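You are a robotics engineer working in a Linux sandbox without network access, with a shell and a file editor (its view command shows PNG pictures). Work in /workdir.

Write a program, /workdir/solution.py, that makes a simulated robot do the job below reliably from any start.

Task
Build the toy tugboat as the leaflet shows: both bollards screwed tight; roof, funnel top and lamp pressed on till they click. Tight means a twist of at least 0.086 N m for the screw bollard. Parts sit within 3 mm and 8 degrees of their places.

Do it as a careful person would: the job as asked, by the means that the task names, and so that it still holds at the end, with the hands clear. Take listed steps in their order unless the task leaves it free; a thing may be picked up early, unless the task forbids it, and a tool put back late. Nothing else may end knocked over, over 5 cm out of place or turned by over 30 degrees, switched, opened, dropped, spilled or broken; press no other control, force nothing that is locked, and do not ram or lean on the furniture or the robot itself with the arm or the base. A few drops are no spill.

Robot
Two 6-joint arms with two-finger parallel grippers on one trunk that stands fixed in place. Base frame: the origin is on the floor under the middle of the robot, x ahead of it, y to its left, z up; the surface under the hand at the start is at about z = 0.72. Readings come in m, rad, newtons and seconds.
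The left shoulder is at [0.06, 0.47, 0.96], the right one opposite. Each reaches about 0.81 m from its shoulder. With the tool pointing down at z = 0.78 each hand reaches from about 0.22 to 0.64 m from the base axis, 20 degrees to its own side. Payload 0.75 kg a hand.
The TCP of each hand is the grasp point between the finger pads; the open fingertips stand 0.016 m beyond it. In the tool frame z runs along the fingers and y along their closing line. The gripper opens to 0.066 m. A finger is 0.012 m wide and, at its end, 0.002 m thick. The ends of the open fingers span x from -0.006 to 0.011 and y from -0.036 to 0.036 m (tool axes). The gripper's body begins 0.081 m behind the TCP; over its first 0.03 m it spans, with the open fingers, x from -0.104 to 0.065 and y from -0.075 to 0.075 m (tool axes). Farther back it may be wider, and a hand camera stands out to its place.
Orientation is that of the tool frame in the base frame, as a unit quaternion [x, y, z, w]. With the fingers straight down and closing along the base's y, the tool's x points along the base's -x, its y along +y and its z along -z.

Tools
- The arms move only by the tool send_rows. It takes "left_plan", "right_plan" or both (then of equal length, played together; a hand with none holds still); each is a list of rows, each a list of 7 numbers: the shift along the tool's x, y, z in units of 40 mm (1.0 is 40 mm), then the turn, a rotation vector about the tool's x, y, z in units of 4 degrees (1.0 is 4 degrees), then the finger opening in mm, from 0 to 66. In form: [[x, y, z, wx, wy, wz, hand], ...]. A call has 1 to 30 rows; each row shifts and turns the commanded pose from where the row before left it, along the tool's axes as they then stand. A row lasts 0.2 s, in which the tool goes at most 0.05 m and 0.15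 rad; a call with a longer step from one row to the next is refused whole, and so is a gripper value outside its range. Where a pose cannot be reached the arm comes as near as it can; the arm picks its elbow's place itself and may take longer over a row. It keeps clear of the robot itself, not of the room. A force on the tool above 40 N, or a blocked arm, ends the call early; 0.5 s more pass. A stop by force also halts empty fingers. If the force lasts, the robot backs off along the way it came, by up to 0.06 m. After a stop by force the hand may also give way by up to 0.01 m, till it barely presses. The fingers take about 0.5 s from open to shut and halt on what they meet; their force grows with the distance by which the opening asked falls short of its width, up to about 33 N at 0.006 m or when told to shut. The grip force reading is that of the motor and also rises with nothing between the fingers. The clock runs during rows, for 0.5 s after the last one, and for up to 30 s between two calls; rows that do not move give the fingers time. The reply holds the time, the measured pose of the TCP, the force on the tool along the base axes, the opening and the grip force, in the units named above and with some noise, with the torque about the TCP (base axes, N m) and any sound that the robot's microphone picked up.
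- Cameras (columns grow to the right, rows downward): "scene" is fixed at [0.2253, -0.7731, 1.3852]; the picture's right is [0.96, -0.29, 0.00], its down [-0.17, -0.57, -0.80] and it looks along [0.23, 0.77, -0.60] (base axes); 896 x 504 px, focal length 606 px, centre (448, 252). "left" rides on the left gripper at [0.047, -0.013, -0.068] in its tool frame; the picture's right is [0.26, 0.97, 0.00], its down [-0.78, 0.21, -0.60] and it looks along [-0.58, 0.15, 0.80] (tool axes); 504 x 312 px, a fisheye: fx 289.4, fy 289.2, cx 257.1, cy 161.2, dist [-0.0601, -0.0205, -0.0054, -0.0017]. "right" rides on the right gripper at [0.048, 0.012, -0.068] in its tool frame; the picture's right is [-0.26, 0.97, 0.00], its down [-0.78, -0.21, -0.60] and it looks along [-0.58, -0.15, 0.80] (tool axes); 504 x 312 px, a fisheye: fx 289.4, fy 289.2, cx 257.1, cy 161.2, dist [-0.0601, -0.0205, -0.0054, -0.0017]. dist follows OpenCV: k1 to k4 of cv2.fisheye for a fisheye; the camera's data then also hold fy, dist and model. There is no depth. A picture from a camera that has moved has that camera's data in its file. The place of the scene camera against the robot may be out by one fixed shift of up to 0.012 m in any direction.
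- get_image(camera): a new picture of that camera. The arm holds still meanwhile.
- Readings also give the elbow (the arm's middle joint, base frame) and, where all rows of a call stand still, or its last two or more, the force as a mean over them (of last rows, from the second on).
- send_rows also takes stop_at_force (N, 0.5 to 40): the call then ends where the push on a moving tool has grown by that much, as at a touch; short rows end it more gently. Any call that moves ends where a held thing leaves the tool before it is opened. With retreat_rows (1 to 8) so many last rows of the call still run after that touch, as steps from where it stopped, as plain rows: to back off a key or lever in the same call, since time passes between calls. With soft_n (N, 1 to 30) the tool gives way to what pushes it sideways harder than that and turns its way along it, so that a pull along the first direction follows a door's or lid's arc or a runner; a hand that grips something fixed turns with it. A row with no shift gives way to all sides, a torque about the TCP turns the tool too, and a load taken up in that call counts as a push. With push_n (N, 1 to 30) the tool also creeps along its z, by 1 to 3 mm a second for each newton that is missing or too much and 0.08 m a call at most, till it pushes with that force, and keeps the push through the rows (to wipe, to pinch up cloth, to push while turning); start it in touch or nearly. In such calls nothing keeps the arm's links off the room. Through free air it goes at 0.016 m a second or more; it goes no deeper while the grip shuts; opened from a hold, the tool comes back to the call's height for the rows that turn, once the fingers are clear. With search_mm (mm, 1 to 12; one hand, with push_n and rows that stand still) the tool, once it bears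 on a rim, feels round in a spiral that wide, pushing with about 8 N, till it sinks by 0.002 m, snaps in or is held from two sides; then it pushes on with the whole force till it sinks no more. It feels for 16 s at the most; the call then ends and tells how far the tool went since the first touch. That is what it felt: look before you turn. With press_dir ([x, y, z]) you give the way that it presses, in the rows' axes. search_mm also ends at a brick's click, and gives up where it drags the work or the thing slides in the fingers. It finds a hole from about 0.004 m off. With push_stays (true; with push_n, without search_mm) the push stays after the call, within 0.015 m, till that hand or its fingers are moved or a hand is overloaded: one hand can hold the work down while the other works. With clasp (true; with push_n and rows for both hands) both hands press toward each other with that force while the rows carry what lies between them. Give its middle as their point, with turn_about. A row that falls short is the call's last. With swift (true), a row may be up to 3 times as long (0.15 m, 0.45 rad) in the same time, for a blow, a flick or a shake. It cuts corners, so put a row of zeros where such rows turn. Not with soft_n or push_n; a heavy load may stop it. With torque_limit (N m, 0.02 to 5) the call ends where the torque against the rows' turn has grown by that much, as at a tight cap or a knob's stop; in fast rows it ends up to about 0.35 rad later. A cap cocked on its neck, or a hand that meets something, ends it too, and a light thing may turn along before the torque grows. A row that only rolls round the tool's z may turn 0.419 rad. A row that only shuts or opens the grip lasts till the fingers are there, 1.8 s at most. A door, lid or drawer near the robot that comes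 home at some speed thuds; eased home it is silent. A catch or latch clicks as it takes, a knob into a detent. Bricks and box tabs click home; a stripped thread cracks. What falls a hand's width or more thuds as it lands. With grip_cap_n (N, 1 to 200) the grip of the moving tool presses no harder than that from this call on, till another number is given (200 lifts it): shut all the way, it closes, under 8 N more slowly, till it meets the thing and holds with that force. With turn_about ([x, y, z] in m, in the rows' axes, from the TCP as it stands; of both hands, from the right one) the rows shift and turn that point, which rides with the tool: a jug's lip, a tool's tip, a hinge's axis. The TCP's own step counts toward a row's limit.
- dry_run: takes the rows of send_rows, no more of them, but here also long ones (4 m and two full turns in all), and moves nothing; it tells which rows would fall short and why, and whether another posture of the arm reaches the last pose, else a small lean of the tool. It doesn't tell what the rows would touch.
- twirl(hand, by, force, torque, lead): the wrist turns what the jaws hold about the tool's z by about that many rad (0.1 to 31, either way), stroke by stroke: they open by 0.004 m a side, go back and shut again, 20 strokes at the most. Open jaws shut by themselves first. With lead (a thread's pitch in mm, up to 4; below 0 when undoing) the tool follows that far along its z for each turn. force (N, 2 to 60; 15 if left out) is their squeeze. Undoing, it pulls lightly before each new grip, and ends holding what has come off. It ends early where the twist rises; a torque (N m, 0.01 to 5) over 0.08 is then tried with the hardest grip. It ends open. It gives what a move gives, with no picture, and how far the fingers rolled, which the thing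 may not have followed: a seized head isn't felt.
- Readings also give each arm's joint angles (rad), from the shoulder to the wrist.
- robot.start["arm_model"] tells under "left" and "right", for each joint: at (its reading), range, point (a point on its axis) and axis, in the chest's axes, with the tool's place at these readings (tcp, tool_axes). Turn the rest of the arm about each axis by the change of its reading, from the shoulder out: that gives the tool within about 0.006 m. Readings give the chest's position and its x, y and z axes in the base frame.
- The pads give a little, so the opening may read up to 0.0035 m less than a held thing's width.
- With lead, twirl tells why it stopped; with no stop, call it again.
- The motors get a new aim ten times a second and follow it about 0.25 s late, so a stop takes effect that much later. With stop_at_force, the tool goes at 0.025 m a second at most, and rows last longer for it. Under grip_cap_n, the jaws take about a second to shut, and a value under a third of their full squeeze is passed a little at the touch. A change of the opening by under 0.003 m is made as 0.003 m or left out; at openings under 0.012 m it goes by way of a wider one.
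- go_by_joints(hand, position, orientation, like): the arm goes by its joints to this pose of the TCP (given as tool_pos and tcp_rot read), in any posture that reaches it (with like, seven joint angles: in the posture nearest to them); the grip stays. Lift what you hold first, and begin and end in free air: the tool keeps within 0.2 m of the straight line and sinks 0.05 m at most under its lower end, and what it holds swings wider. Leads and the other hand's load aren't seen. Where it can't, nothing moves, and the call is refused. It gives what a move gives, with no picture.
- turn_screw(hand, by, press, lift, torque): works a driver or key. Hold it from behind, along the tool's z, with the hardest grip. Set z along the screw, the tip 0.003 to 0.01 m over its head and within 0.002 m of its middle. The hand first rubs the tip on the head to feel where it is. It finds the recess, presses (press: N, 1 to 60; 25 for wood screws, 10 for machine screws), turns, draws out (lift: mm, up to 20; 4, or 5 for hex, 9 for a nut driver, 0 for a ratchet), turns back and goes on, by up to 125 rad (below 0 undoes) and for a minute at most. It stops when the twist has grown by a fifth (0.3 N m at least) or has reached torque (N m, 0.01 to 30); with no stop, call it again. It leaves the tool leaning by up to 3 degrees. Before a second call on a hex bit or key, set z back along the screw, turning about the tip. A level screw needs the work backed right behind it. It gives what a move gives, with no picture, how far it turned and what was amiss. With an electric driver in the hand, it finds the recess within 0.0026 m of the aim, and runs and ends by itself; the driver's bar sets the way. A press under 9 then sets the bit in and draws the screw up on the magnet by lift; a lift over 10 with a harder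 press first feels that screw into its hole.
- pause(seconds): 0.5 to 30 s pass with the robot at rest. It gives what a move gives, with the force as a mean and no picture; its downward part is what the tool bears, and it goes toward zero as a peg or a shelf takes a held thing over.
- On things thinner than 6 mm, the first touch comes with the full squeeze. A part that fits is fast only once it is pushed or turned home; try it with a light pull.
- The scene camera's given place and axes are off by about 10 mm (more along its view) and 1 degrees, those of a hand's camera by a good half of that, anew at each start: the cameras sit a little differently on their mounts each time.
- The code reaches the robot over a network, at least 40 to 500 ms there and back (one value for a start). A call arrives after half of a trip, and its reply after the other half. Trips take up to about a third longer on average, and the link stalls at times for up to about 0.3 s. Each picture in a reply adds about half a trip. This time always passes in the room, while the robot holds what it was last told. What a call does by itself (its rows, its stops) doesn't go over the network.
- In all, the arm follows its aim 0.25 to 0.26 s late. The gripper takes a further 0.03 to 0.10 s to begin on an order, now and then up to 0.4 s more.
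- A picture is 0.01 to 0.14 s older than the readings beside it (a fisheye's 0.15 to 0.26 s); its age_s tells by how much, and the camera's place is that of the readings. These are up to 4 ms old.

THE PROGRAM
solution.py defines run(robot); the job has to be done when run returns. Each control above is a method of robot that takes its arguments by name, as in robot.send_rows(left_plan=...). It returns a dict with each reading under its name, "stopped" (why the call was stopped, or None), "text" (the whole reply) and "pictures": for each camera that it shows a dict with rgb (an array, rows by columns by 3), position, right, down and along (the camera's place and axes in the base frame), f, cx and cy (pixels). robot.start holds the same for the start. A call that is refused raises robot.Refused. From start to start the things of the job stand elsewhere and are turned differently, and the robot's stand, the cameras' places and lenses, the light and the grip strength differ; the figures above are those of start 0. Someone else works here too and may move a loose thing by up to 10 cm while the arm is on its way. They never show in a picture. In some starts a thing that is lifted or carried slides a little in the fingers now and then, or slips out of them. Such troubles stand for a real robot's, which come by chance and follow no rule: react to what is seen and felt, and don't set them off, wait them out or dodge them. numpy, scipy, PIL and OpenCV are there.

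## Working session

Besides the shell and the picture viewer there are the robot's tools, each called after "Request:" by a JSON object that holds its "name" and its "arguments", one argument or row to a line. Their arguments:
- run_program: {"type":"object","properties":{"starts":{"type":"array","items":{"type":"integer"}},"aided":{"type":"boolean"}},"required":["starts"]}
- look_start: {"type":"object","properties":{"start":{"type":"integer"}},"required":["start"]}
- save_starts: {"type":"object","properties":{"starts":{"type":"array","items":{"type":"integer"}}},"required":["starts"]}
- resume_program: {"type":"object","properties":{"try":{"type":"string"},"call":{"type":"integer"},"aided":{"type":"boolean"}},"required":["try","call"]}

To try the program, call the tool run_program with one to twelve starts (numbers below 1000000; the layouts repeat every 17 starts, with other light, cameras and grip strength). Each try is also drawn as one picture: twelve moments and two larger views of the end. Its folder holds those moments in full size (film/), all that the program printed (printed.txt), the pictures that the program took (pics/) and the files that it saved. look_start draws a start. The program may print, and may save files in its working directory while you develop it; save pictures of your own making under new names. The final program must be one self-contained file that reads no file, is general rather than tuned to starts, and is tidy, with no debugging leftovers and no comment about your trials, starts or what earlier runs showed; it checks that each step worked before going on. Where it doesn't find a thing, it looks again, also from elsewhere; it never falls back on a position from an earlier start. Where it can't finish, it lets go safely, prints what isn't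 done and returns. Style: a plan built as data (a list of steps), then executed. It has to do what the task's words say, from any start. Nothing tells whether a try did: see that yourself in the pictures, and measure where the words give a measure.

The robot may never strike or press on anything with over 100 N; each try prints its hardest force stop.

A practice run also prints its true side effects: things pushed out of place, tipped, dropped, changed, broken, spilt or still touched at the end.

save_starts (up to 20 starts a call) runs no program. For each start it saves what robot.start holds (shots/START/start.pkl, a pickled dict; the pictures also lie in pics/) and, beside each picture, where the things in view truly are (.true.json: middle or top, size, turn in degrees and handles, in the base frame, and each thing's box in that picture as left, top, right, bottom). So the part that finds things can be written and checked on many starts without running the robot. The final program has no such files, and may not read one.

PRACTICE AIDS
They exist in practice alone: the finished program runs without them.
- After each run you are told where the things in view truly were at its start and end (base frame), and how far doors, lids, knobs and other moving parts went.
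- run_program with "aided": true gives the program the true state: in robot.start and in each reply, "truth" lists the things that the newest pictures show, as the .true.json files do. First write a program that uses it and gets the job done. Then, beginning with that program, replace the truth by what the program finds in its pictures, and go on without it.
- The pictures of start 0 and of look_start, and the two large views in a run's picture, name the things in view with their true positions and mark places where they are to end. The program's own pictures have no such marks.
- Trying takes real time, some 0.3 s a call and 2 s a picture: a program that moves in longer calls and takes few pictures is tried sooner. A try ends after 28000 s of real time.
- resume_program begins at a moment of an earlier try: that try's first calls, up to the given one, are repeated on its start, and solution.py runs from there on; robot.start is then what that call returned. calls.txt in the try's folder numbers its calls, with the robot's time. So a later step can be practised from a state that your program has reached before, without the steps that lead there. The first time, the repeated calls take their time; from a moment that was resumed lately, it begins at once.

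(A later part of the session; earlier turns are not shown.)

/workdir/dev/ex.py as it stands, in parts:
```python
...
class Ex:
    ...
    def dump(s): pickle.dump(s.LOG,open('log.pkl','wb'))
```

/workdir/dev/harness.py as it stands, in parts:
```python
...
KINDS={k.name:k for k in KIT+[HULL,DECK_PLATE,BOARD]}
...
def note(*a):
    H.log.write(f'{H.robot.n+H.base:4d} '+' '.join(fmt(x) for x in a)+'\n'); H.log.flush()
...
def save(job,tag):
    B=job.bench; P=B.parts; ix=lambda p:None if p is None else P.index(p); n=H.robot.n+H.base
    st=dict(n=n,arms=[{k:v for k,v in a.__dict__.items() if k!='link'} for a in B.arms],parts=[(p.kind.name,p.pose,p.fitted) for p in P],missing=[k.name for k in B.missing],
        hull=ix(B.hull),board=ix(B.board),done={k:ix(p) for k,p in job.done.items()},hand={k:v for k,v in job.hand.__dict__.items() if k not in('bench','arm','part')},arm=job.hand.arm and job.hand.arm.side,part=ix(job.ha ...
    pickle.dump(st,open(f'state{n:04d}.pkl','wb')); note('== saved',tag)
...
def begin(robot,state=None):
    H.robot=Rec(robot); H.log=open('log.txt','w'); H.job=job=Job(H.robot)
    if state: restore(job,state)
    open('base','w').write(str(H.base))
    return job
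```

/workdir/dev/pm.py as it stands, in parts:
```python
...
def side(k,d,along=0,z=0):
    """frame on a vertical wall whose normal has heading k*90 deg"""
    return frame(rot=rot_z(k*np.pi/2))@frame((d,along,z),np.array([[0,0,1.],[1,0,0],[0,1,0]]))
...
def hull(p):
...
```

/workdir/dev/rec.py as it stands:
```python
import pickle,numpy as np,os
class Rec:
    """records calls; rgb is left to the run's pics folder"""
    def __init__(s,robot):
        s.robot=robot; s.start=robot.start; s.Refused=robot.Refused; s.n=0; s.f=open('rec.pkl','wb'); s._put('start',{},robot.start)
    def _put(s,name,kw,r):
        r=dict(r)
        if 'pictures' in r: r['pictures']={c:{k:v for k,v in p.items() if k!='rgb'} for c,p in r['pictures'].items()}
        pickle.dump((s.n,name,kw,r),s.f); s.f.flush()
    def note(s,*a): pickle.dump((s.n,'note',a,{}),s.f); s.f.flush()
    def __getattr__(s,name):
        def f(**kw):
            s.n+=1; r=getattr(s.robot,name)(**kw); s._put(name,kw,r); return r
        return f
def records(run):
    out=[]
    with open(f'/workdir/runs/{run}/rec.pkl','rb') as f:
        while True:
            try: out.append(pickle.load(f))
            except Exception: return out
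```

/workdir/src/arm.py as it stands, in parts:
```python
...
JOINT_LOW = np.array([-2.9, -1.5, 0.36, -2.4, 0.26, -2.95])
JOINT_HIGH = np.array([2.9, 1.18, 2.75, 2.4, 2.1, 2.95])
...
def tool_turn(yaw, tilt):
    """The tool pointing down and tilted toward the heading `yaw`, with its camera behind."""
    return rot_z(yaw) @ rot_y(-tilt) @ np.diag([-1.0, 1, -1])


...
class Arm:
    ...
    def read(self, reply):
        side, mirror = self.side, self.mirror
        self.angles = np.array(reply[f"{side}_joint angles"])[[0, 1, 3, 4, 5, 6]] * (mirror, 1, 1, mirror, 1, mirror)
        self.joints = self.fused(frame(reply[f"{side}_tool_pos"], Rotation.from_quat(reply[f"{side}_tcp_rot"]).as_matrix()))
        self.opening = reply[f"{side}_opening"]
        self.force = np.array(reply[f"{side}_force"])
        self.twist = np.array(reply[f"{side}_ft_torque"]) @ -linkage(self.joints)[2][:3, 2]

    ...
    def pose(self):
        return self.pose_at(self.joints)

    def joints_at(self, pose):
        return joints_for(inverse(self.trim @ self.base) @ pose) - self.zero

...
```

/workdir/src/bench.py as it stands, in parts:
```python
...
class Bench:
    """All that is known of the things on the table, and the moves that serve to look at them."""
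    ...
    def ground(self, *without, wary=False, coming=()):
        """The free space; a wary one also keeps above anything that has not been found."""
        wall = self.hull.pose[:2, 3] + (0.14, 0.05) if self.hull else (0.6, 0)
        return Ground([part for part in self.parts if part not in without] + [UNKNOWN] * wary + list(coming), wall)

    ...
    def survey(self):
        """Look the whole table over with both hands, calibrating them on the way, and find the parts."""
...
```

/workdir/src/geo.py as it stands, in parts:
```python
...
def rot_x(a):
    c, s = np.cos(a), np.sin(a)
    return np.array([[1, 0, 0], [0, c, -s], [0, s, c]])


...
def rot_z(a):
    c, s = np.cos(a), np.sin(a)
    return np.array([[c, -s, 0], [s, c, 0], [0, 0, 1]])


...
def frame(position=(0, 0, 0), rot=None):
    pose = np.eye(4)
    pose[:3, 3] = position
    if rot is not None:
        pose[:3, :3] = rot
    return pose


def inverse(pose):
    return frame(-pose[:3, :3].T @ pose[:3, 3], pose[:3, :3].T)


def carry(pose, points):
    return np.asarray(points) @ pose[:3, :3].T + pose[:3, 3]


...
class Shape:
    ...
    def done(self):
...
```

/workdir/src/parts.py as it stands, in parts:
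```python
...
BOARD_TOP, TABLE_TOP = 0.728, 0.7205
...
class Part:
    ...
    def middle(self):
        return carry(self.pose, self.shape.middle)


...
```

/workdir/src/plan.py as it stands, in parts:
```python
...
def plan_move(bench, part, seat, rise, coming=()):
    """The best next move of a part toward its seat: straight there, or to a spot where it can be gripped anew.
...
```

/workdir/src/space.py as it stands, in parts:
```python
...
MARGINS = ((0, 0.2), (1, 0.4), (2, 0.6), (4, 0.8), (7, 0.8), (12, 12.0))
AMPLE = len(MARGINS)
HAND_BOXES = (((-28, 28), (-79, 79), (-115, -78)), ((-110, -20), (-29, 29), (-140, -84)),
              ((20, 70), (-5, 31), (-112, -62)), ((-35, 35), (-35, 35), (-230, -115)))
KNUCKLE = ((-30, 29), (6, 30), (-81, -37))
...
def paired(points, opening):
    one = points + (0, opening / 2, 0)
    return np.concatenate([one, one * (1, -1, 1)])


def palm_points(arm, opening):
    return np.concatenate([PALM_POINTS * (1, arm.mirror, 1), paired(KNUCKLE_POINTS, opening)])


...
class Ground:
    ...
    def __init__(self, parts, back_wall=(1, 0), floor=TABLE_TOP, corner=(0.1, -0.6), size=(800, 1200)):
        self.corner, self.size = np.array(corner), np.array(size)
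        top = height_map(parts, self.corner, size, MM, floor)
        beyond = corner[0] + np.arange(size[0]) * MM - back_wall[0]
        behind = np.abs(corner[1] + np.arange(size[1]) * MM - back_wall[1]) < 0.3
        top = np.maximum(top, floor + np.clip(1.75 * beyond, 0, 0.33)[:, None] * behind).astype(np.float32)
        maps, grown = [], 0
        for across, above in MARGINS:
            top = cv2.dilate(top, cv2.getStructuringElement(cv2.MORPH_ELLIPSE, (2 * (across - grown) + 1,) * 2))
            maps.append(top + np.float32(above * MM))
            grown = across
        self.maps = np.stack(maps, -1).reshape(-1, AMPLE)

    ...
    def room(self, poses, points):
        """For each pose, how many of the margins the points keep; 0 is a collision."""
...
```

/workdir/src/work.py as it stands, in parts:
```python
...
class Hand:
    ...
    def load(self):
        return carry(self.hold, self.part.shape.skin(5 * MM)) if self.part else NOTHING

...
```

```bash
cd /workdir/dev; cat > t33.py <<'E'
from harness import *
np.set_printoptions(precision=1)
for v in (6,5):
    out=pickle.load(open(f'/workdir/runs/023_start{v}/out.pkl','rb'))
    for i,(k,step,b,a,aim) in enumerate(out):
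        if k==0: print(v,'q',np.round(b,2).tolist())
        if i//15 in((1,2) if v==6 else (1,)): print(k,step*1000,(a-b)*1000,(a-aim)*1000)
for v in range(8):
    out=pickle.load(open(f'/workdir/runs/023_start{v}/out.pkl','rb'))
    print(v,[np.sqrt(np.mean([((a-b-step)*1000)**2 for k,step,b,a,aim in out[p*15:p*15+15] if k>0 and k%4!=3],0)) for p in range(3)])
E
python3 t33.py
```

```text
6 q [0.75, 0.73, 0.88, 0.0, 1.53, 0.04]
6 q [0.96, 0.92, 0.66, -0.04, 0.96, 0.08]
0 [ 0.   0.   0.  -0.3 -3.8 -0.4] [ 0.6 -1.7 -2.8 -1.3 12.6  1.2] [-5.8 32.4 14.8 -1.4  8.2  2.2]
1 [ 0.   0.   0.   0.4  0.1 -2. ] [ 0.3 -0.1 -1.4 -0.5  0.4  0.1] [-5.5 32.3 13.4 -2.4  8.5  4.3]
2 [0.  0.  0.  2.4 3.6 1.3] [ 0.5 -0.3 -0.4  0.9 -0.5 -0.3] [-5.  32.  13.1 -3.9  4.4  2.8]
3 [ 0.   0.2  9.7 -0.3 -9.8  0.5] [ 0.4 -0.   2.9  7.1 -8.3  0.2] [-4.6 31.8  6.3  3.6  6.   2.4]
4 [ 0.   0.   0.   3.5 -4.3  3.7] [-0.1 -0.4  0.2 -3.4 -3.4  2.4] [-4.7 31.4  6.5 -3.4  6.8  1.2]
5 [ 0.   0.   0.  -0.1 -5.  -1.3] [ 1.  -0.4 -1.3  6.3  4.2  0.3] [-3.6 31.   5.2  3.  16.   2.8]
6 [ 0.   0.   0.   0.2  1.1 -3.9] [-0.4 -0.5  0.5  2.  -8.9 -1.8] [-4.  30.5  5.8  4.8  6.   4.8]
7 [ 0.   0.2  9.7 -0.2 -9.8  0.4] [  0.1  -0.4  15.3   1.7 -15.4  -3.3] [-3.9 29.9 11.4  6.6  0.4  1.2]
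8 [ 0.   0.   0.   0.9  3.  -6.6] [ 0.1 -0.5  5.7 -7.4  7.2 -1.7] [-3.8 29.5 17.1 -1.7  4.5  6.1]
9 [ 0.   0.   0.   1.   4.9 -1.2] [ 0.2 -0.3 -0.8  0.1 -3.6 -2.3] [-3.6 29.2 16.4 -2.5 -4.   4.9]
10 [ 0.   0.   0.  -3.2  3.   1. ] [ 0.2 -0.2  0.1  0.4  0.2 -0.8] [-3.4 29.  16.4  1.2 -6.8  3.1]
11 [ 0.   0.6  8.9 -0.3 -9.5  0.4] [ 0.   0.5  4.5 -0.  -6.1  0.1] [-3.4 28.9 12.   1.4 -3.4  2.8]
12 [ 0.   0.   0.  -0.4 -1.8  3.1] [ 0.1 -0.9 11.5  0.2 -1.2 -0.4] [-3.3 28.  23.5  2.  -2.8 -0.7]
13 [ 0.   0.   0.   0.8 -6.5 -4.8] [ 0.1 -0.8 -8.3  0.8  3.9 -0.6] [-3.1 27.2 15.2  2.   7.6  3.5]
-1 [ 0.  0.  0.  0. -0. -0.] [-0.  -0.2  0.1  0.7 -5.4 -1.7] [-3.1 27.1 15.3  2.7  2.1  1.8]
6 q [0.63, 0.2, 1.87, 0.09, 1.24, 0.4]
0 [ 0.   0.   0.   3.5  2.7 -2.6] [1.7 2.8 4.  1.7 2.  2.5] [-6.9  8.1  5.8 -1.5 -7.8  1.2]
1 [ 0.   0.   0.  -0.   1.8  1.9] [-0.4  0.8  2.   2.2  2.9 -1. ] [-7.3  8.9  7.7  0.8 -6.7 -1.6]
2 [ 0.   0.   0.   3.5  1.  -0.4] [ 0.7 -0.1  0.5 -0.6 -0.1  0.6] [-6.6  8.8  8.3 -3.4 -7.9 -0.6]
3 [ 0.   4.8  4.4  0.3 -9.2 -0.9] [ 0.  -0.7  0.6  0.9 -5.8 -0.3] [-6.6  3.3  4.5 -2.8 -4.5  0.1]
4 [ 0.   0.   0.  -0.6  0.1 -5.7] [-0.  -0.1  2.8  0.9 -0.3 -0.4] [-6.6  3.2  7.3 -1.3 -4.9  5.4]
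5 [ 0.   0.   0.   1.3 -2.6  3.4] [ 0.7  1.  -0.5  0.4  3.7 -1.7] [-5.9  4.2  6.8 -2.3  1.4  0.3]
6 [ 0.   0.   0.  -0.5  2.7  4.9] [-0.1 -0.   0.4  2.2  1.2 -0.7] [-6.1  4.2  7.1  0.5 -0.1 -5.3]
7 [ 0.   4.9  4.4  0.3 -9.2 -0.9] [ 0.1  4.6  1.3  1.7 -9.3  0.5] [-6.   4.   4.1  1.9 -0.1 -3.9]
8 [ 0.   0.   0.   7.  -0.4 -2.8] [ 1.3  3.   1.1 -0.1 -0.1 -0.6] [-4.7  7.   5.1 -5.2  0.2 -1.7]
9 [ 0.   0.   0.   0.6 -0.8  3.4] [ 0.5  0.4 -0.6  5.8 -2.2  1.3] [-4.2  7.5  4.5  0.1 -1.3 -3.8]
10 [ 0.   0.   0.   0.1  0.1 -2.9] [ 0.2  0.2  0.1  0.1 -0.6  0.1] [-4.   7.6  4.6  0.  -1.9 -0.9]
11 [ 0.   5.   4.2  0.3 -9.2 -1. ] [ -0.1   1.8   6.5   0.8 -14.6  -1. ] [-4.2  4.5  6.9  0.5 -7.3 -0.8]
12 [ 0.   0.   0.   6.1 -6.1 -9.9] [ 0.5  1.7  0.6  3.9 -4.2 -4.2] [-3.7  6.2  7.5 -1.7 -5.4  4.8]
13 [ 0.   0.   0.   2.5 10.2 -4. ] [-0.3  1.6 -0.8  1.1  3.8 -4.3] [ -4.    7.7   6.6  -3.1 -11.8   4.5]
-1 [ 0.  0.  0.  0.  0. -0.] [ 0.5 -0.8  1.8  0.2  0.1  0.2] [ -3.5   6.9   8.4  -2.9 -11.7   4.7]
5 q [0.75, 0.73, 0.87, -0.0, 1.53, 0.04]
5 q [0.96, 0.92, 0.65, -0.04, 0.98, 0.07]
0 [ 0.   0.   0.  -0.3 -3.8 -0.4] [ 2.7 -3.4 11.  -5.  -9.2 -0.3] [-2.4 33.1 19.7 -1.9 -4.  -1.7]
1 [ 0.   0.   0.   0.4  0.1 -2. ] [ 0.3 -1.7  1.4  5.3  0.3 -3.3] [-2.1 31.5 21.1  3.  -3.8 -3. ]
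2 [0.  0.  0.  2.4 3.6 1.3] [ 0.4 -0.2 -1.9 -4.2  5.9  3.5] [-1.8 31.2 19.2 -3.6 -1.4 -0.8]
3 [ 0.   0.3  9.5 -0.3 -9.8  0.5] [  0.5  -0.2   5.6   1.7 -12.3   0.1] [-1.3 30.8 15.3 -1.6 -4.  -1.2]
4 [ 0.   0.   0.   3.5 -4.3  3.7] [ 0.3 -0.3  0.8 -0.4  4.2  3.6] [-1.  30.5 16.  -5.5  4.5 -1.2]
5 [ 0.   0.   0.  -0.1 -5.  -1.3] [  0.2  -0.5  -0.1   8.4 -10.2  -6. ] [-0.8 29.9 16.   3.  -0.6 -6. ]
6 [ 0.   0.   0.   0.2  1.1 -3.9] [ 0.6 -0.6  0.3 -7.1  0.2 -0.5] [-0.2 29.3 16.3 -4.3 -1.5 -2.5]
7 [ 0.   0.4  9.3 -0.3 -9.7  0.4] [ -0.4  -0.2   6.3   5.5 -12.4   2.3] [-0.6 28.8 13.3  1.5 -4.3 -0.6]
8 [ 0.   0.   0.   0.9  3.  -6.6] [-0.2 -0.4  0.5  0.9  7.1 -6.4] [-0.8 28.4 13.7  1.5 -0.3 -0.5]
9 [ 0.   0.   0.   1.   4.9 -1.2] [ 0.2 -0.5  0.6 -4.3  6.6 -0.2] [-0.6 27.8 14.3 -3.7  1.4  0.5]
10 [ 0.   0.   0.  -3.2  3.   1. ] [ 0.2  0.  -0.5 -3.1  2.7  2. ] [-0.3 27.9 13.8 -3.6  1.1  1.5]
11 [ 0.   0.5  9.1 -0.3 -9.6  0.4] [  0.2  -0.5   3.9  -0.4 -12.3  -0.7] [-0.2 26.9  8.6 -3.8 -1.7  0.3]
12 [ 0.   0.   0.  -0.4 -1.8  3.1] [-0.3  0.1  4.3  1.3 -2.3  6.2] [-0.5 27.  13.  -2.  -2.2  3.4]
13 [ 0.   0.   0.   0.8 -6.5 -4.8] [ 0.5 -0.5 -3.2  5.  -4.  -9.6] [ 0.  26.5  9.8  2.3  0.3 -1.4]
-1 [ 0.  0.  0.  0. -0. -0.] [-0.1 -0.2  0.3 -0.   0.2 -0. ] [-0.  26.3 10.1  2.3  0.5 -1.5]
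5 q [0.64, 0.21, 1.87, 0.09, 1.24, 0.41]
0 [array([0.6, 0.7, 2.3, 2.1, 3.9, 1.7]), array([0.4, 1.5, 5.4, 3. , 6.4, 2.9]), array([0.6, 0.9, 1.2, 0.9, 2.2, 2.5])]
1 [array([0.9, 0.9, 4.5, 1.6, 6.7, 1.9]), array([0.3, 0.8, 8.8, 2.3, 4.1, 2. ]), array([0.8, 1.3, 3. , 2.1, 3.5, 3.2])]
2 [array([0.7, 0.5, 3.6, 2.2, 3.8, 3.9]), array([0.3, 1.3, 6.3, 3.9, 6.5, 3.7]), array([0.6, 1.4, 0.8, 3.7, 3.2, 4.8])]
3 [array([0.4, 1.1, 2.4, 1.9, 3.9, 3.1]), array([0.3, 0.3, 3.5, 4.2, 4.5, 3.8]), array([0.5, 1.1, 1.8, 2.2, 3.9, 5.6])]
4 [array([0.3, 0.6, 4.7, 1.8, 4.9, 2.4]), array([ 0.2,  1.3, 12.3,  3.6,  6.1,  3.1]), array([0.4, 1.5, 2.3, 1.2, 3.6, 2. ])]
5 [array([0.5, 0.8, 3. , 2.3, 6.5, 1.9]), array([0.3, 0.7, 1.9, 5.1, 3.6, 2.7]), array([0.4, 0.7, 1.4, 2.3, 2.7, 3.2])]
6 [array([0.3, 1. , 4.2, 3.4, 5.3, 1.4]), array([0.4, 0.5, 4.9, 4.2, 6.4, 2.7]), array([0.6, 1.3, 1.2, 3.4, 3. , 3.8])]
7 [array([0.4, 0.7, 2.1, 1.4, 4.7, 1.4]), array([0.3, 0.6, 2.8, 3. , 6.3, 2.8]), array([0.6, 1.3, 1.4, 2.3, 2.5, 3.1])]
```

```bash
cd /workdir; python3 - <<'E'
s=open('src/space.py').read()
s=s.replace('''        top = np.maximum(top, floor + np.clip(1.75 * beyond, 0, 0.33)[:, None] * behind).astype(np.float32)
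''','''        top = np.maximum(top, floor + np.clip(1.75 * beyond, 0, 0.33)[:, None] * behind).astype(np.float32)
        if floor == TABLE_TOP:
            top[:int((STAND_FRONT - corner[0]) / MM)] = STAND_TOP
''')
s=s.replace("AMPLE = len(MARGINS)\n","AMPLE = len(MARGINS)\nSTAND_FRONT, STAND_TOP = 0.19, 0.836\n")
open('src/space.py','w').write(s)
E
cat > solution.py <<'E'
import sys; sys.path[:0]=['/workdir/src','/workdir/dev']
from harness import *
def run(robot):
    job=begin(robot); B=job.bench
    q=B.survey(); job.done['hull']=B.hull
    note('survey',np.median(q),'missing',[k.name for k in B.missing],B.hull.pose[:2,3]*1000,min(getattr(p,'merit',9) for p in B.parts))
    save(job,'survey')
E
```

```text
(no output)
```

Request:
{"name": "run_program", "arguments": {
  "starts": [3,8,9,13,14,16],
  "aided": true
}}

```text
start 3: the program ran to its end; ended at 103 s after 56 calls; force stops 0; side effects: none; picture: runs/024_start3/film.png
truly, at the start (base frame, m): ballast weight middle [0.297, 0.378, 0.738], turned -10.0 degrees; ballast weight middle [0.453, 0.274, 0.738], turned -101.0 degrees; toy tug deck middle [0.355, 0.035, 0.737], turned -89.0 degrees; toy tug cabin middle [0.575, -0.23, 0.771], turned -88.0 degrees; wheelhouse middle [0.395, -0.146, 0.746], turned -171.0 degrees; red funnel ring middle [0.281, -0.19, 0.735], turned -113.0 degrees; white funnel ring middle [0.28, -0.287, 0.735], turned 59.0 degrees; red funnel ring middle [0.608, -0.084, 0.735], turned -30.0 degrees; toy mast middle [0.325, -0.192, 0.761], turned -83.0 degrees; pennant middle [0.453, -0.162, 0.737], turned 50.0 degrees; life ring middle [0.353, 0.37, 0.733], turned -30.0 degrees; toy barrel middle [0.555, 0.247, 0.742], turned 93.0 degrees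; life ring middle [0.399, 0.264, 0.733], turned 136.0 degrees; toy barrel middle [0.332, 0.286, 0.742], turned 87.0 degrees; paddle wheel middle [0.534, 0.327, 0.751], turned 25.0 degrees; screw bollard middle [0.607, 0.196, 0.738], turned -49.0 degrees
truly, at the end (base frame, m): ballast weight middle [0.297, 0.378, 0.738], turned -10.0 degrees; ballast weight middle [0.453, 0.274, 0.738], turned -101.0 degrees; toy tug deck middle [0.355, 0.035, 0.737], turned -89.0 degrees; toy tug cabin middle [0.575, -0.23, 0.771], turned -88.0 degrees; wheelhouse middle [0.395, -0.146, 0.746], turned -171.0 degrees; red funnel ring middle [0.281, -0.19, 0.735], turned -113.0 degrees; white funnel ring middle [0.28, -0.287, 0.735], turned 59.0 degrees; red funnel ring middle [0.608, -0.084, 0.735], turned -30.0 degrees; toy mast middle [0.325, -0.192, 0.761], turned -83.0 degrees; pennant middle [0.453, -0.162, 0.737], turned 50.0 degrees; life ring middle [0.353, 0.37, 0.733], turned -30.0 degrees; toy barrel middle [0.555, 0.247, 0.742], turned 93.0 degrees; life ring middle [0.399, 0.264, 0.733], turned 136.0 degrees; toy barrel middle [0.332, 0.286, 0.742], turned 87.0 degrees; paddle wheel middle [0.534, 0.327, 0.751], turned 25.0 degrees; screw bollard middle [0.607, 0.196, 0.738], turned -49.0 degrees

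start 8: the program ran to its end; ended at 78 s after 56 calls; force stops 0; side effects: none; picture: runs/024_start8/film.png
truly, at the start (base frame, m): ballast weight middle [0.36, 0.244, 0.738], turned 27.0 degrees; ballast weight middle [0.547, 0.149, 0.738], turned 167.0 degrees; toy tug deck middle [0.355, -0.065, 0.737], turned -89.0 degrees; toy tug cabin middle [0.569, -0.323, 0.771], turned -65.0 degrees; wheelhouse middle [0.485, -0.27, 0.746], turned -88.0 degrees; red funnel ring middle [0.405, -0.255, 0.735], turned -86.0 degrees; white funnel ring middle [0.405, -0.379, 0.735], turned -89.0 degrees; red funnel ring middle [0.602, -0.212, 0.735], turned 152.0 degrees; toy mast middle [0.325, -0.292, 0.761], turned -83.0 degrees; pennant middle [0.387, -0.332, 0.737], turned -179.0 degrees; life ring middle [0.282, 0.278, 0.733], turned -165.0 degrees; toy barrel middle [0.343, 0.198, 0.742], turned 61.0 degrees; life ring middle [0.297, 0.135, 0.733], turned -35.0 degrees; toy barrel middle [0.479, 0.142, 0.742], turned -20.0 degrees; paddle wheel middle [0.575, 0.215, 0.751], turned -89.0 degrees; screw bollard middle [0.288, 0.21, 0.738], turned 57.0 degrees
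truly, at the end (base frame, m): ballast weight middle [0.36, 0.244, 0.738], turned 27.0 degrees; ballast weight middle [0.547, 0.149, 0.738], turned 167.0 degrees; toy tug deck middle [0.355, -0.065, 0.737], turned -89.0 degrees; toy tug cabin middle [0.569, -0.323, 0.771], turned -65.0 degrees; wheelhouse middle [0.485, -0.27, 0.746], turned -88.0 degrees; red funnel ring middle [0.405, -0.255, 0.735], turned -86.0 degrees; white funnel ring middle [0.405, -0.379, 0.735], turned -89.0 degrees; red funnel ring middle [0.602, -0.212, 0.735], turned 152.0 degrees; toy mast middle [0.325, -0.292, 0.761], turned -83.0 degrees; pennant middle [0.387, -0.332, 0.737], turned -179.0 degrees; life ring middle [0.282, 0.278, 0.733], turned -165.0 degrees; toy barrel middle [0.343, 0.198, 0.742], turned 61.0 degrees; life ring middle [0.297, 0.135, 0.733], turned -35.0 degrees; toy barrel middle [0.479, 0.142, 0.742], turned -20.0 degrees; paddle wheel middle [0.575, 0.215, 0.751], turned -89.0 degrees; screw bollard middle [0.288, 0.21, 0.738], turned 57.0 degrees

start 9: the program ran to its end; ended at 83 s after 56 calls; force stops 0; side effects: none; picture: runs/024_start9/film.png
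truly, at the start (base frame, m): ballast weight middle [0.485, 0.345, 0.738], turned -84.0 degrees; ballast weight middle [0.388, 0.292, 0.738], turned -60.0 degrees; toy tug deck middle [0.355, 0.035, 0.737], turned -89.0 degrees; toy tug cabin middle [0.575, -0.177, 0.771], turned 2.0 degrees; wheelhouse middle [0.485, -0.17, 0.746], turned -88.0 degrees; red funnel ring middle [0.369, -0.176, 0.735], turned -112.0 degrees; white funnel ring middle [0.556, -0.26, 0.735], turned -56.0 degrees; red funnel ring middle [0.615, -0.099, 0.735], turned -7.0 degrees; toy mast middle [0.325, -0.192, 0.761], turned -83.0 degrees; pennant middle [0.623, -0.274, 0.737], turned -155.0 degrees; life ring middle [0.589, 0.374, 0.733], turned -103.0 degrees; toy barrel middle [0.547, 0.226, 0.742], turned 28.0 degrees; life ring middle [0.33, 0.277, 0.733], turned -83.0 degrees; toy barrel middle [0.324, 0.197, 0.742], turned 66.0 degrees; paddle wheel middle [0.575, 0.315, 0.751], turned -89.0 degrees; screw bollard middle [0.363, 0.348, 0.738], turned -126.0 degrees
truly, at the end (base frame, m): ballast weight middle [0.485, 0.345, 0.738], turned -84.0 degrees; ballast weight middle [0.388, 0.292, 0.738], turned -60.0 degrees; toy tug deck middle [0.355, 0.035, 0.737], turned -89.0 degrees; toy tug cabin middle [0.575, -0.177, 0.771], turned 2.0 degrees; wheelhouse middle [0.485, -0.17, 0.746], turned -88.0 degrees; red funnel ring middle [0.369, -0.176, 0.735], turned -112.0 degrees; red funnel ring middle [0.615, -0.099, 0.735], turned -7.0 degrees; toy mast middle [0.325, -0.192, 0.761], turned -83.0 degrees; pennant middle [0.623, -0.274, 0.737], turned -155.0 degrees; life ring middle [0.589, 0.374, 0.733], turned -103.0 degrees; toy barrel middle [0.547, 0.226, 0.742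], turned 28.0 degrees; life ring middle [0.33, 0.277, 0.733], turned -83.0 degrees; toy barrel middle [0.324, 0.197, 0.742], turned 66.0 degrees; paddle wheel middle [0.575, 0.315, 0.751], turned -89.0 degrees; screw bollard middle [0.363, 0.348, 0.738], turned -126.0 degrees; screw bollard middle [0.444, 0.288, 0.738], turned 175.0 degrees

start 13: the program ran to its end; ended at 92 s after 56 calls; force stops 0; side effects: none; picture: runs/024_start13/film.png
truly, at the start (base frame, m): ballast weight middle [0.489, 0.375, 0.738], turned -11.0 degrees; ballast weight middle [0.472, 0.231, 0.738], turned 66.0 degrees; toy tug deck middle [0.305, 0.035, 0.737], turned -89.0 degrees; toy tug cabin middle [0.552, -0.291, 0.771], turned 138.0 degrees; wheelhouse middle [0.418, -0.18, 0.746], turned -27.0 degrees; red funnel ring middle [0.233, -0.224, 0.735], turned 18.0 degrees; white funnel ring middle [0.313, -0.298, 0.735], turned 10.0 degrees; red funnel ring middle [0.565, 0.004, 0.735], turned 50.0 degrees; toy mast middle [0.275, -0.192, 0.761], turned -83.0 degrees; pennant middle [0.262, -0.288, 0.737], turned -119.0 degrees; life ring middle [0.369, 0.355, 0.733], turned -171.0 degrees; toy barrel middle [0.316, 0.22, 0.742], turned -58.0 degrees; life ring middle [0.261, 0.293, 0.733], turned 92.0 degrees; toy barrel middle [0.365, 0.231, 0.742], turned -18.0 degrees; paddle wheel middle [0.525, 0.315, 0.751], turned -89.0 degrees; screw bollard middle [0.421, 0.37, 0.738], turned 111.0 degrees
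truly, at the end (base frame, m): ballast weight middle [0.489, 0.375, 0.738], turned -11.0 degrees; ballast weight middle [0.472, 0.231, 0.738], turned 66.0 degrees; toy tug deck middle [0.305, 0.035, 0.737], turned -89.0 degrees; toy tug cabin middle [0.552, -0.291, 0.771], turned 138.0 degrees; wheelhouse middle [0.418, -0.18, 0.746], turned -27.0 degrees; red funnel ring middle [0.233, -0.224, 0.735], turned 18.0 degrees; white funnel ring middle [0.313, -0.298, 0.735], turned 10.0 degrees; red funnel ring middle [0.565, 0.004, 0.735], turned 50.0 degrees; toy mast middle [0.275, -0.192, 0.761], turned -83.0 degrees; pennant middle [0.262, -0.288, 0.737], turned -119.0 degrees; life ring middle [0.369, 0.355, 0.733], turned -171.0 degrees; toy barrel middle [0.316, 0.22, 0.742], turned -58.0 degrees; life ring middle [0.261, 0.293, 0.733], turned 92.0 degrees; toy barrel middle [0.365, 0.231, 0.742], turned -18.0 degrees; paddle wheel middle [0.525, 0.315, 0.751], turned -89.0 degrees; screw bollard middle [0.421, 0.37, 0.738], turned 111.0 degrees

start 14: the program ran to its end; ended at 94 s after 56 calls; force stops 0; side effects: none; picture: runs/024_start14/film.png
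truly, at the start (base frame, m): ballast weight middle [0.555, 0.26, 0.738], turned -155.0 degrees; ballast weight middle [0.615, 0.146, 0.738], turned -102.0 degrees; toy tug deck middle [0.405, -0.065, 0.737], turned -89.0 degrees; toy tug cabin middle [0.625, -0.33, 0.771], turned -88.0 degrees; wheelhouse middle [0.535, -0.27, 0.746], turned -88.0 degrees; red funnel ring middle [0.455, -0.255, 0.735], turned -86.0 degrees; white funnel ring middle [0.455, -0.379, 0.735], turned -89.0 degrees; red funnel ring middle [0.431, -0.317, 0.735], turned 100.0 degrees; toy mast middle [0.375, -0.292, 0.761], turned -83.0 degrees; pennant middle [0.367, -0.333, 0.737], turned 84.0 degrees; life ring middle [0.38, 0.245, 0.733], turned -91.0 degrees; toy barrel middle [0.44, 0.125, 0.742], turned 111.0 degrees; life ring middle [0.363, 0.182, 0.733], turned 92.0 degrees; toy barrel middle [0.565, 0.164, 0.742], turned 17.0 degrees; paddle wheel middle [0.625, 0.215, 0.751], turned -89.0 degrees; screw bollard middle [0.437, 0.259, 0.738], turned 39.0 degrees
truly, at the end (base frame, m): ballast weight middle [0.555, 0.26, 0.738], turned -155.0 degrees; ballast weight middle [0.615, 0.146, 0.738], turned -102.0 degrees; toy tug deck middle [0.405, -0.065, 0.737], turned -89.0 degrees; toy tug cabin middle [0.625, -0.33, 0.771], turned -88.0 degrees; wheelhouse middle [0.535, -0.27, 0.746], turned -88.0 degrees; red funnel ring middle [0.455, -0.255, 0.735], turned -86.0 degrees; white funnel ring middle [0.455, -0.379, 0.735], turned -89.0 degrees; red funnel ring middle [0.431, -0.317, 0.735], turned 100.0 degrees; toy mast middle [0.375, -0.292, 0.761], turned -83.0 degrees; pennant middle [0.367, -0.333, 0.737], turned 84.0 degrees; life ring middle [0.38, 0.245, 0.733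], turned -91.0 degrees; toy barrel middle [0.44, 0.125, 0.742], turned 111.0 degrees; life ring middle [0.363, 0.182, 0.733], turned 92.0 degrees; toy barrel middle [0.565, 0.164, 0.742], turned 17.0 degrees; paddle wheel middle [0.625, 0.215, 0.751], turned -89.0 degrees; screw bollard middle [0.437, 0.259, 0.738], turned 39.0 degrees

start 16: the program ran to its end; ended at 102 s after 56 calls; force stops 0; side effects: none; picture: runs/024_start16/film.png
truly, at the start (base frame, m): ballast weight middle [0.61, 0.374, 0.738], turned -38.0 degrees; ballast weight middle [0.455, 0.238, 0.738], turned -154.0 degrees; toy tug deck middle [0.355, 0.035, 0.737], turned -89.0 degrees; toy tug cabin middle [0.575, -0.23, 0.771], turned -88.0 degrees; wheelhouse middle [0.485, -0.17, 0.746], turned -88.0 degrees; red funnel ring middle [0.609, -0.025, 0.735], turned 11.0 degrees; white funnel ring middle [0.394, -0.168, 0.735], turned 168.0 degrees; red funnel ring middle [0.405, -0.217, 0.735], turned -95.0 degrees; toy mast middle [0.325, -0.192, 0.761], turned -83.0 degrees; pennant middle [0.328, -0.238, 0.737], turned 0.0 degrees; life ring middle [0.33, 0.345, 0.733], turned -91.0 degrees; toy barrel middle [0.449, 0.319, 0.742], turned -101.0 degrees; life ring middle [0.33, 0.277, 0.733], turned -83.0 degrees; toy barrel middle [0.408, 0.306, 0.742], turned -166.0 degrees; paddle wheel middle [0.582, 0.265, 0.751], turned 27.0 degrees; screw bollard middle [0.52, 0.378, 0.738], turned -60.0 degrees
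truly, at the end (base frame, m): ballast weight middle [0.61, 0.374, 0.738], turned -38.0 degrees; ballast weight middle [0.455, 0.238, 0.738], turned -154.0 degrees; toy tug deck middle [0.355, 0.035, 0.737], turned -89.0 degrees; toy tug cabin middle [0.575, -0.23, 0.771], turned -88.0 degrees; wheelhouse middle [0.485, -0.17, 0.746], turned -88.0 degrees; white funnel ring middle [0.394, -0.168, 0.735], turned 168.0 degrees; red funnel ring middle [0.405, -0.217, 0.735], turned -95.0 degrees; toy mast middle [0.325, -0.192, 0.761], turned -83.0 degrees; pennant middle [0.328, -0.238, 0.737], turned 0.0 degrees; life ring middle [0.33, 0.345, 0.733], turned -91.0 degrees; toy barrel middle [0.449, 0.319, 0.742], turned -101.0 degrees; life ring middle [0.33, 0.277, 0.733], turned -83.0 degrees; toy barrel middle [0.408, 0.306, 0.742], turned -166.0 degrees; paddle wheel middle [0.582, 0.265, 0.751], turned 27.0 degrees; screw bollard middle [0.52, 0.378, 0.738], turned -60.0 degrees; screw bollard middle [0.378, 0.242, 0.738], turned 154.0 degrees
```

```bash
cd /workdir; grep -h "survey" runs/024*/log.txt | grep -v saved; cd dev; cat > lay.py <<'E'
"""all 17 layouts as light pickles, for offline planning"""
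from harness import *
import glob
class L: pass
START=pickle.load(open('/workdir/shots/0/start.pkl','rb')); START.pop('pictures',None)
def bench_of(n):
    A,P=pickle.load(open(f'/workdir/dev/lay/{n}.pkl','rb')); link=L(); link.reply=START
    link.arms=[Arm(link,s) for s in('right','left')]
    for a in link.arms: a.base,a.zero,a.mount=A[a.side]
    B=Bench(link); B.parts=[Part(KINDS[k],p) for k,p in P]; B.missing=[]; B.hull=B.parts[0]; B.board=B.parts[2]; B.hull.fitted=True
    return B
if __name__=='__main__':
    os.makedirs('lay',exist_ok=True)
    for f in glob.glob('/workdir/runs/01[01]_start*/cal.pkl'):
        A,S,P=pickle.load(open(f,'rb')); pickle.dump((A,P),open(f"lay/{f.split('start')[1].split('/')[0]}.pkl",'wb'))
    for f in glob.glob('/workdir/runs/024_start*/state0056.pkl'):
        st=pickle.load(open(f,'rb')); pickle.dump(({a['side']:(a['base'],a['zero'],a['mount']) for a in st['arms']},[(k,p) for k,p,_ in st['parts']]),open(f"lay/{f.split('start')[1].split('/')[0]}.pkl",'wb'))
    for n in range(17):
        B=bench_of(n); inv=inverse(B.hull.pose)
        print(n,len(B.parts),np.round(B.hull.pose[:2,3],3).tolist(),[(p.kind.name,*np.round(carry(inv,p.middle)[:2]*1000).astype(int).tolist()) for p in B.parts[3:] if abs(carry(inv,p.middle)[0])<0.17 and carry(inv,p.middle)[1]>0])
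E
python3 lay.py
cat > t24.py <<'E'
from lay import *
def desc(m):
    T=m.part.pose@m.tool; return f'{m.arm.side[0]}{np.degrees(np.arctan2(-T[2,0],-T[2,2])):.0f}({m.toll:.0f})'+('*' if m.width!=m.part.kind.pinches[0].width else '')
for n in (range(17) if len(sys.argv)<2 else map(int,sys.argv[1:])):
    B=bench_of(n); done={'hull':B.hull}; out=[]; t=time.time(); coming=[]
    for st in STEPS:
        seat=done[st.host].pose@st.offset
        for p in B.parts:
            if p.kind is st.kind and coming and st.kind is not WEIGHT:
                m=plan_move(B,p,seat,st.depth+0.015,coming)
                if m: out.append('EARLY '+p.kind.name+desc(m)); p.pose=m.relay
        done[st.name]=Part(st.kind,seat); coming.append(done[st.name])
    for st in STEPS:
        seat=done[st.host].pose@st.offset; s=st.name.split()[-1][:5]+':'
        for _ in range(3):
            m=min((plan_move(B,p,seat,st.depth+0.015) for p in B.parts if p.kind is st.kind and not p.fitted),key=lambda m:m.toll)
            if not np.isfinite(m.toll): s+='NONE'; break
            s+=desc(m)
            if m.relay is None: break
            m.part.pose=m.relay
        m.part.pose=seat; m.part.fitted=True; done[st.name]=m.part
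        if m.toll>4.5 or len(s)>16: out.append(s)
    print(n,B.hull.pose[:2,3],round(time.time()-t),' '.join(out),flush=True)
E
(python3 t24.py 0 1 2 3 4 5 6 7 8 > /tmp/a.txt 2>&1 &  python3 t24.py 9 10 11 12 13 14 15 16 > /tmp/b.txt 2>&1; wait); cat /tmp/a.txt /tmp/b.txt
```

```text
  56 survey 0.81 missing [] [457.4 24.2] 0.76
  56 survey 0.78 missing [] [563.7 -75.5] 1.01
  56 survey 0.85 missing [] [512.4 22.4] 1.06
  56 survey 0.82 missing [] [513.2 23.4] 0.91
  56 survey 0.83 missing [] [502.3 -73.9] 0.73
  56 survey 0.83 missing [] [510.8 21.8] 0.98
0 22 [0.563, -0.075] []
1 22 [0.508, 0.021] [('pennant', 165, 84)]
2 22 [0.456, 0.073] [('red funnel ring', 170, 4), ('wheelhouse', 94, 104), ('ballast weight', -156, 100)]
3 22 [0.513, 0.023] [('red funnel ring', 106, 98)]
4 22 [0.558, 0.023] []
5 22 [0.461, -0.127] [('ballast weight', -109, 92)]
6 22 [0.509, 0.071] [('red funnel ring', 23, 93), ('funnel top', 78, 93)]
7 22 [0.462, -0.128] [('funnel top', 107, 99)]
8 22 [0.502, -0.074] [('red funnel ring', 134, 92)]
9 22 [0.511, 0.022] [('red funnel ring', 121, 105)]
10 22 [0.508, -0.033] [('funnel top', 124, 99)]
11 22 [0.508, -0.13] [('wheelhouse', 22, 106)]
12 22 [0.568, -0.028] [('funnel top', 41, 90)]
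13 22 [0.457, 0.024] [('red funnel ring', 18, 105)]
14 22 [0.564, -0.076] []
15 22 [0.455, -0.026] [('roof', 146, 105), ('red funnel ring', -29, 89)]
16 22 [0.512, 0.022] [('red funnel ring', 47, 99)]
0 [ 0.56 -0.08] 17 weigh:l15(11)r40(3) barre:l-0(7)r0(0) cabin:r10(14)*r-25(1)
1 [0.51 0.02] 17 cabin:r0(8)l-20(1) penna:r15(12)r-35(2)
2 [0.46 0.07] 13 penna:NONE
3 [0.51 0.02] 15 ring:r35(6) penna:r0(10)r-35(2)
4 [0.56 0.02] 15 weigh:NONE bolla:l50(5) cabin:r40(8)* penna:r35(5)
5 [ 0.46 -0.13] 15 weigh:NONE
6 [0.51 0.07] 14 cabin:r-15(8)l-10(1) ring:NONE top:NONE wheel:r-45(6)*
7 [ 0.46 -0.13] 16 weigh:l-0(8)r0(0) bolla:l-5(8)r0(0) barre:l10(7)r0(0)
8 [ 0.5  -0.07] 18 weigh:l-0(8)r20(1) bolla:l-5(8)r0(0) barre:l50(6) lamp:r-0(10)r-30(3)
9 [0.51 0.02] 13 cabin:r35(7)*
10 [ 0.51 -0.03] 16 weigh:l0(9)r25(1)
11 [ 0.51 -0.13] 15 EARLY wheelhouser15(8)* weigh:l20(11)r0(0)
12 [ 0.57 -0.03] 16 weigh:l10(11)r40(4) deck:r40(9) bolla:l-0(8)r10(0) barre:l0(8)r20(1) cabin:r25(12)r-40(4) top:NONE
13 [0.46 0.02] 16 cabin:NONE ring:NONE penna:r-30(11)l25(2) lamp:NONE
14 [ 0.56 -0.08] 15 weigh:l0(15)r45(8) weigh:l15(16)r45(6) lamp:r30(5)
15 [ 0.46 -0.03] 14 ring:NONE
16 [0.51 0.02] 14 ring:NONE
```

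```bash
cd /workdir/dev; cat > t34.py <<'E'
from lay import *
import arm as A
m=START['arm_model']['right']; print([ (j['range']) for j in (m['joints'] if 'joints' in m else m) ] if 1 else 0)
def study(n,name,pick,gap=4,dz=0,seat=None,leans=(0,),full=False):
    B=bench_of(n); inv=inverse(B.hull.pose)
    part=max((p for p in B.parts if p.kind.name==name),key=lambda p:pick(carry(inv,p.middle)))
    G=B.ground(part); pose=part.pose if seat is None else B.hull.pose@STEPS[seat].offset
    pin=part.kind.pinches[0]; res=[]
    yaws=np.radians(np.arange(0,360,5)) if part.kind.repeats==ROUND else np.array([h+t for h in pin.headings for t in np.arange(part.kind.repeats)*2*np.pi/part.kind.repeats])
    C=[(y,t,l) for y in yaws for t in np.radians(np.arange(-70,71,2.5)) for l in np.radians(leans)]
    T=np.array([pose@frame(pin.point+UP*dz*MM,rot_z(y)@rot_x(l)@tool_turn(0,t))@frame(-PAD) for y,t,l in C]); C=np.degrees(C)
    for a in B.arms:
        q=a.joints_at(T); qh=a.joints_at(T+frame(UP*0.03)-np.eye(4))
        for lab,lo,hi in(('now',JOINT_LOW,JOINT_HIGH),('loose',np.array([-2.9,-1.5,0.15,-2.9,0.12,-3.05]),np.array([2.9,1.24,2.75,2.9,2.2,3.05]))):
            ok=((q>lo)&(q<hi)&(qh>lo)&(qh<hi)).all(1)
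            if not ok.any(): continue
            f=G.room(T[ok],paired(FINGER_POINTS,pin.width+2*gap*MM)); p=G.room(T[ok],palm_points(a,pin.width+2*gap*MM))
            sc=np.minimum(f,3)*10+np.minimum(p,3)*7+(np.minimum(f,p)>0)*100+f+p-np.abs(C[ok][:,2])*.1; i=sc.argmax()
            if lab=='loose' or full: res.append(f'{a.side[0]} {lab} n={ok.sum()} f={f[i]} p={p[i]} ytl={C[ok][i]} q={np.round(q[ok][i],2)}')
    print(n,name,f'gap{gap} dz{dz}',np.round(part.middle[:2],3).tolist(),'\n   '+'\n   '.join(res))
lane=lambda p:p[1]-abs(p[0])*.3
if __name__=='__main__':
    for n,name in((5,'ballast weight'),(6,'red funnel ring'),(6,'funnel top'),(12,'funnel top'),(13,'red funnel ring'),(15,'red funnel ring'),(16,'red funnel ring')):
        study(n,name,lane,full=True); study(n,name,lane,2,2)
    study(4,'ballast weight',lane,2,0,1,full=True); study(4,'ballast weight',lane,2,0,1,(-10,-5,0,5,10),full=True)
    study(2,'pennant',lane,full=True); study(13,'lamp',lane,full=True); study(13,'cabin',lane,full=True)
E
python3 t34.py 2>&1 | cut -c1-170
```

```text
Traceback (most recent call last):
  File "/workdir/dev/t34.py", line 3, in <module>
    m=START['arm_model']['right']; print([ (j['range']) for j in (m['joints'] if 'joints' in m else m) ] if 1 else 0)
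                                            ~^^^^^^^^^
TypeError: string indices must be integers, not 'str'
```

```bash
cd /workdir/dev; sed -i "s/^m=START.*/print(str(START['arm_model']['right'])[:900]) if __name__=='__main__' else 0/" t34.py; python3 t34.py 2>&1 | cut -c1-900
```

```text
{'at': [0.88296, 0.16249, 0.0, 1.38823, 0.00035, 1.61321, 0.87493], 'range': [[-3.05433, 3.05433], [-1.81514, 1.22173], [0.0, 0.0], [0.03491, 3.10669], [-3.05433, 3.05433], [-1.8326, 2.19911], [-3.05433, 3.05433]], 'point': [[0.06, -0.47, -0.0481], [0.06, -0.47, 0.0], [0.06, -0.47, 0.0], [0.1281, -0.3871, 0.2864], [0.2551, -0.2326, 0.2904], [0.3186, -0.1554, 0.2924], [0.317, -0.1571, 0.1877]], 'axis': [[0.0, 0.0, 1.0], [-0.7726, 0.6349, 0.0], [0.0, 0.0, 0.0], [-0.7726, 0.6349, 0.0], [0.6348, 0.7725, 0.02], [-0.7726, 0.6349, 0.0004], [-0.0145, -0.017, -0.9998]], 'slides': [False, False, False, False, False, False, False], 'tcp': [0.3157, -0.1588, 0.0927], 'tool_axes': [[-0.9999, -0.0071, 0.0138], [-0.0073, 0.9998, -0.0169], [-0.0137, -0.017, -0.9998]]}
5 ballast weight gap4 dz0 [0.553, -0.018] 
   r now n=9 f=0 p=0 ytl=[ 0. 45.  0.] q=[ 0.94  1.18  0.83 -0.95  0.83  1.51]
   r loose n=51 f=0 p=0 ytl=[ 0. 35.  0.] q=[ 0.9   1.22  0.65 -0.65  0.95  1.22]
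5 ballast weight gap2 dz2 [0.553, -0.018] 
   r loose n=52 f=0 p=0 ytl=[ 0. 35.  0.] q=[ 0.9   1.22  0.65 -0.65  0.95  1.22]
6 red funnel ring gap4 dz0 [0.601, 0.048] 
   l now n=280 f=0 p=4 ytl=[320.  35.   0.] q=[-0.65  1.11  0.9  -0.14  0.52  0.21]
   l loose n=496 f=0 p=5 ytl=[150.  -27.5   0. ] q=[-0.68  1.18  0.73  0.08  0.74  3.  ]
6 red funnel ring gap2 dz2 [0.601, 0.048] 
   l loose n=500 f=0 p=5 ytl=[140. -25.   0.] q=[-0.66  1.23  0.6  -0.04  0.86 -3.03]
6 funnel top gap4 dz0 [0.602, -0.007] 
   r now n=78 f=0 p=0 ytl=[15.  52.5  0. ] q=[ 0.79  1.18  0.91 -1.05  0.41  1.31]
   r loose n=246 f=0 p=0 ytl=[10.  47.5  0. ] q=[ 0.8   1.23  0.75 -0.75  0.58  1.07]
   l now n=2 f=0 p=0 ytl=[120. -50.   0.] q=[-0.67  1.18  0.92 -0.79  0.27 -2.23]
   l loose n=185 f=0 p=0 ytl=[110.  -62.5   0. ] q=[-0.6   1.24  0.94 -1.63  0.45 -1.28]
6 funnel top gap2 dz2 [0.602, -0.007] 
   r loose n=250 f=0 p=0 ytl=[10.  47.5  0. ] q=[ 0.8   1.22  0.75 -0.75  0.58  1.07]
   l loose n=195 f=0 p=1 ytl=[310.  40.   0.] q=[-0.73  1.24  0.67 -0.02  0.52  0.01]
12 funnel top gap4 dz0 [0.659, -0.069] 
   r now n=25 f=0 p=0 ytl=[15. 55.  0.] q=[ 0.7   1.18  0.95 -1.34  0.3   1.43]
   r loose n=187 f=0 p=0 ytl=[ 5. 55.  0.] q=[ 0.74  1.24  0.83 -1.25  0.51  1.45]
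12 funnel top gap2 dz2 [0.659, -0.069] 
   r loose n=199 f=0 p=1 ytl=[20.  42.5  0. ] q=[ 0.66  1.22  0.72 -0.39  0.51  0.41]
13 red funnel ring gap4 dz0 [0.562, 0.006] 
   r now n=251 f=0 p=0 ytl=[ 5. 50.  0.] q=[ 0.9   1.18  0.88 -1.    0.64  1.47]
   r loose n=449 f=0 p=0 ytl=[ 0.  47.5  0. ] q=[ 0.91  1.23  0.74 -0.86  0.77  1.38]
   l now n=313 f=0 p=0 ytl=[ 95.  -52.5   0. ] q=[-0.55  1.18  0.94 -1.2   0.67 -1.45]
   l loose n=512 f=3 p=0 ytl=[350.   37.5   0. ] q=[-0.87  1.23  0.66  0.58  0.83 -1.08]
13 red funnel ring gap2 dz2 [0.562, 0.006] 
   r loose n=457 f=1 p=0 ytl=[75.  42.5  0. ] q=[ 0.6   1.23  0.69  0.78  0.79 -1.22]
   l loose n=528 f=4 p=0 ytl=[340.  30.   0.] q=[-0.82  1.24  0.59  0.32  0.87 -0.7 ]
15 red funnel ring gap4 dz0 [0.544, 0.003] 
   r now n=398 f=0 p=5 ytl=[45. 25.  0.] q=[ 0.8   1.18  0.69 -0.09  0.81  0.21]
   r loose n=604 f=0 p=5 ytl=[45.  22.5  0. ] q=[ 0.79  1.24  0.56 -0.08  0.92  0.19]
   l now n=405 f=0 p=5 ytl=[315.   27.5   0. ] q=[-0.73  1.14  0.78 -0.18  0.73  0.3 ]
   l loose n=619 f=0 p=5 ytl=[315.   27.5   0. ] q=[-0.73  1.14  0.78 -0.18  0.73  0.3 ]
15 red funnel ring gap2 dz2 [0.544, 0.003] 
   r loose n=608 f=0 p=5 ytl=[30. 25.  0.] q=[ 0.83  1.23  0.58 -0.23  0.91  0.56]
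   l loose n=627 f=0 p=5 ytl=[305.  25.   0.] q=[-0.7   1.21  0.61 -0.25  0.9   0.51]
16 red funnel ring gap4 dz0 [0.611, -0.025] 
   r now n=116 f=0 p=0 ytl=[15.  47.5  0. ] q=[ 0.8   1.18  0.86 -0.88  0.48  1.14]
   r loose n=302 f=0 p=0 ytl=[ 5. 55.  0.] q=[ 0.86  1.24  0.81 -1.21  0.63  1.57]
   l loose n=20 f=0 p=0 ytl=[130.  -62.5   0. ] q=[-0.69  1.24  0.93 -2.25  0.17 -0.84]
16 red funnel ring gap2 dz2 [0.611, -0.025] 
   r loose n=319 f=0 p=0 ytl=[ 5.  52.5  0. ] q=[ 0.85  1.24  0.78 -1.09  0.64  1.46]
   l loose n=30 f=0 p=0 ytl=[130. -65.   0.] q=[-0.69  1.24  0.95 -2.48  0.22 -0.62]
4 ballast weight gap2 dz0 [0.587, 0.373] 
   r loose n=18 f=5 p=5 ytl=[90. 45.  0.] q=[ 0.94  1.23  0.65 -0.83  0.9   1.36]
   l now n=2 f=5 p=0 ytl=[90.  52.5  0. ] q=[-0.96  1.18  0.83  1.08  0.82 -1.56]
   l loose n=38 f=5 p=5 ytl=[90. 40.  0.] q=[-0.91  1.22  0.62  0.69  0.93 -1.19]
4 ballast weight gap2 dz0 [0.587, 0.373] 
   r now n=63 f=5 p=5 ytl=[90.  42.5  5. ] q=[ 0.92  1.17  0.75 -0.77  0.8   1.39]
   r loose n=139 f=5 p=6 ytl=[90.  27.5 10. ] q=[ 0.84  1.22  0.55 -0.32  0.93  1.02]
   l now n=95 f=5 p=6 ytl=[ 90.   27.5 -10. ] q=[-0.83  1.18  0.64  0.32  0.88 -0.97]
   l loose n=185 f=5 p=6 ytl=[90.  32.5 -5. ] q=[-0.87  1.21  0.6   0.47  0.92 -1.06]
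2 pennant gap4 dz0 [0.229, -0.257] 
   r now n=75 f=3 p=0 ytl=[  0. -40.   0.] q=[0.43 0.48 2.65 1.96 0.67 0.05]
   r loose n=89 f=3 p=0 ytl=[  0. -40.   0.] q=[0.43 0.48 2.65 1.96 0.67 0.05]
   l loose n=18 f=0 p=0 ytl=[ 0. 50.  0.] q=[-1.29  1.22  0.78 -0.58  0.29  0.73]
13 lamp gap4 dz0 [0.238, -0.181] 
   r now n=1055 f=3 p=0 ytl=[ 0. 20.  0.] q=[ 1.27  1.16  1.21 -0.4   1.91 -0.35]
   r loose n=1306 f=3 p=0 ytl=[ 0. 20.  0.] q=[ 1.27  1.16  1.21 -0.4   1.91 -0.35]
   l now n=393 f=3 p=0 ytl=[ 0. 50.  0.] q=[-1.27  1.02  1.14 -0.32  0.27 -2.74]
   l loose n=909 f=3 p=0 ytl=[ 0.  22.5  0. ] q=[-1.25  1.08  1.4  -2.9   0.5  -0.16]
13 cabin gap4 dz0 [0.193, -0.238] 
   r now n=73 f=0 p=0 ytl=[  0.  -32.5   0. ] q=[0.68 0.35 2.73 2.2  0.55 0.09]
   r loose n=84 f=0 p=0 ytl=[  0.  -32.5   0. ] q=[0.68 0.35 2.73 2.2  0.55 0.09]
   l now n=5 f=0 p=0 ytl=[ 0. 45.  0.] q=[-1.33  1.17  0.82 -0.41  0.38  0.53]
   l loose n=27 f=0 p=0 ytl=[ 0. 40.  0.] q=[-1.34  1.23  0.67 -0.27  0.55  0.38]
```

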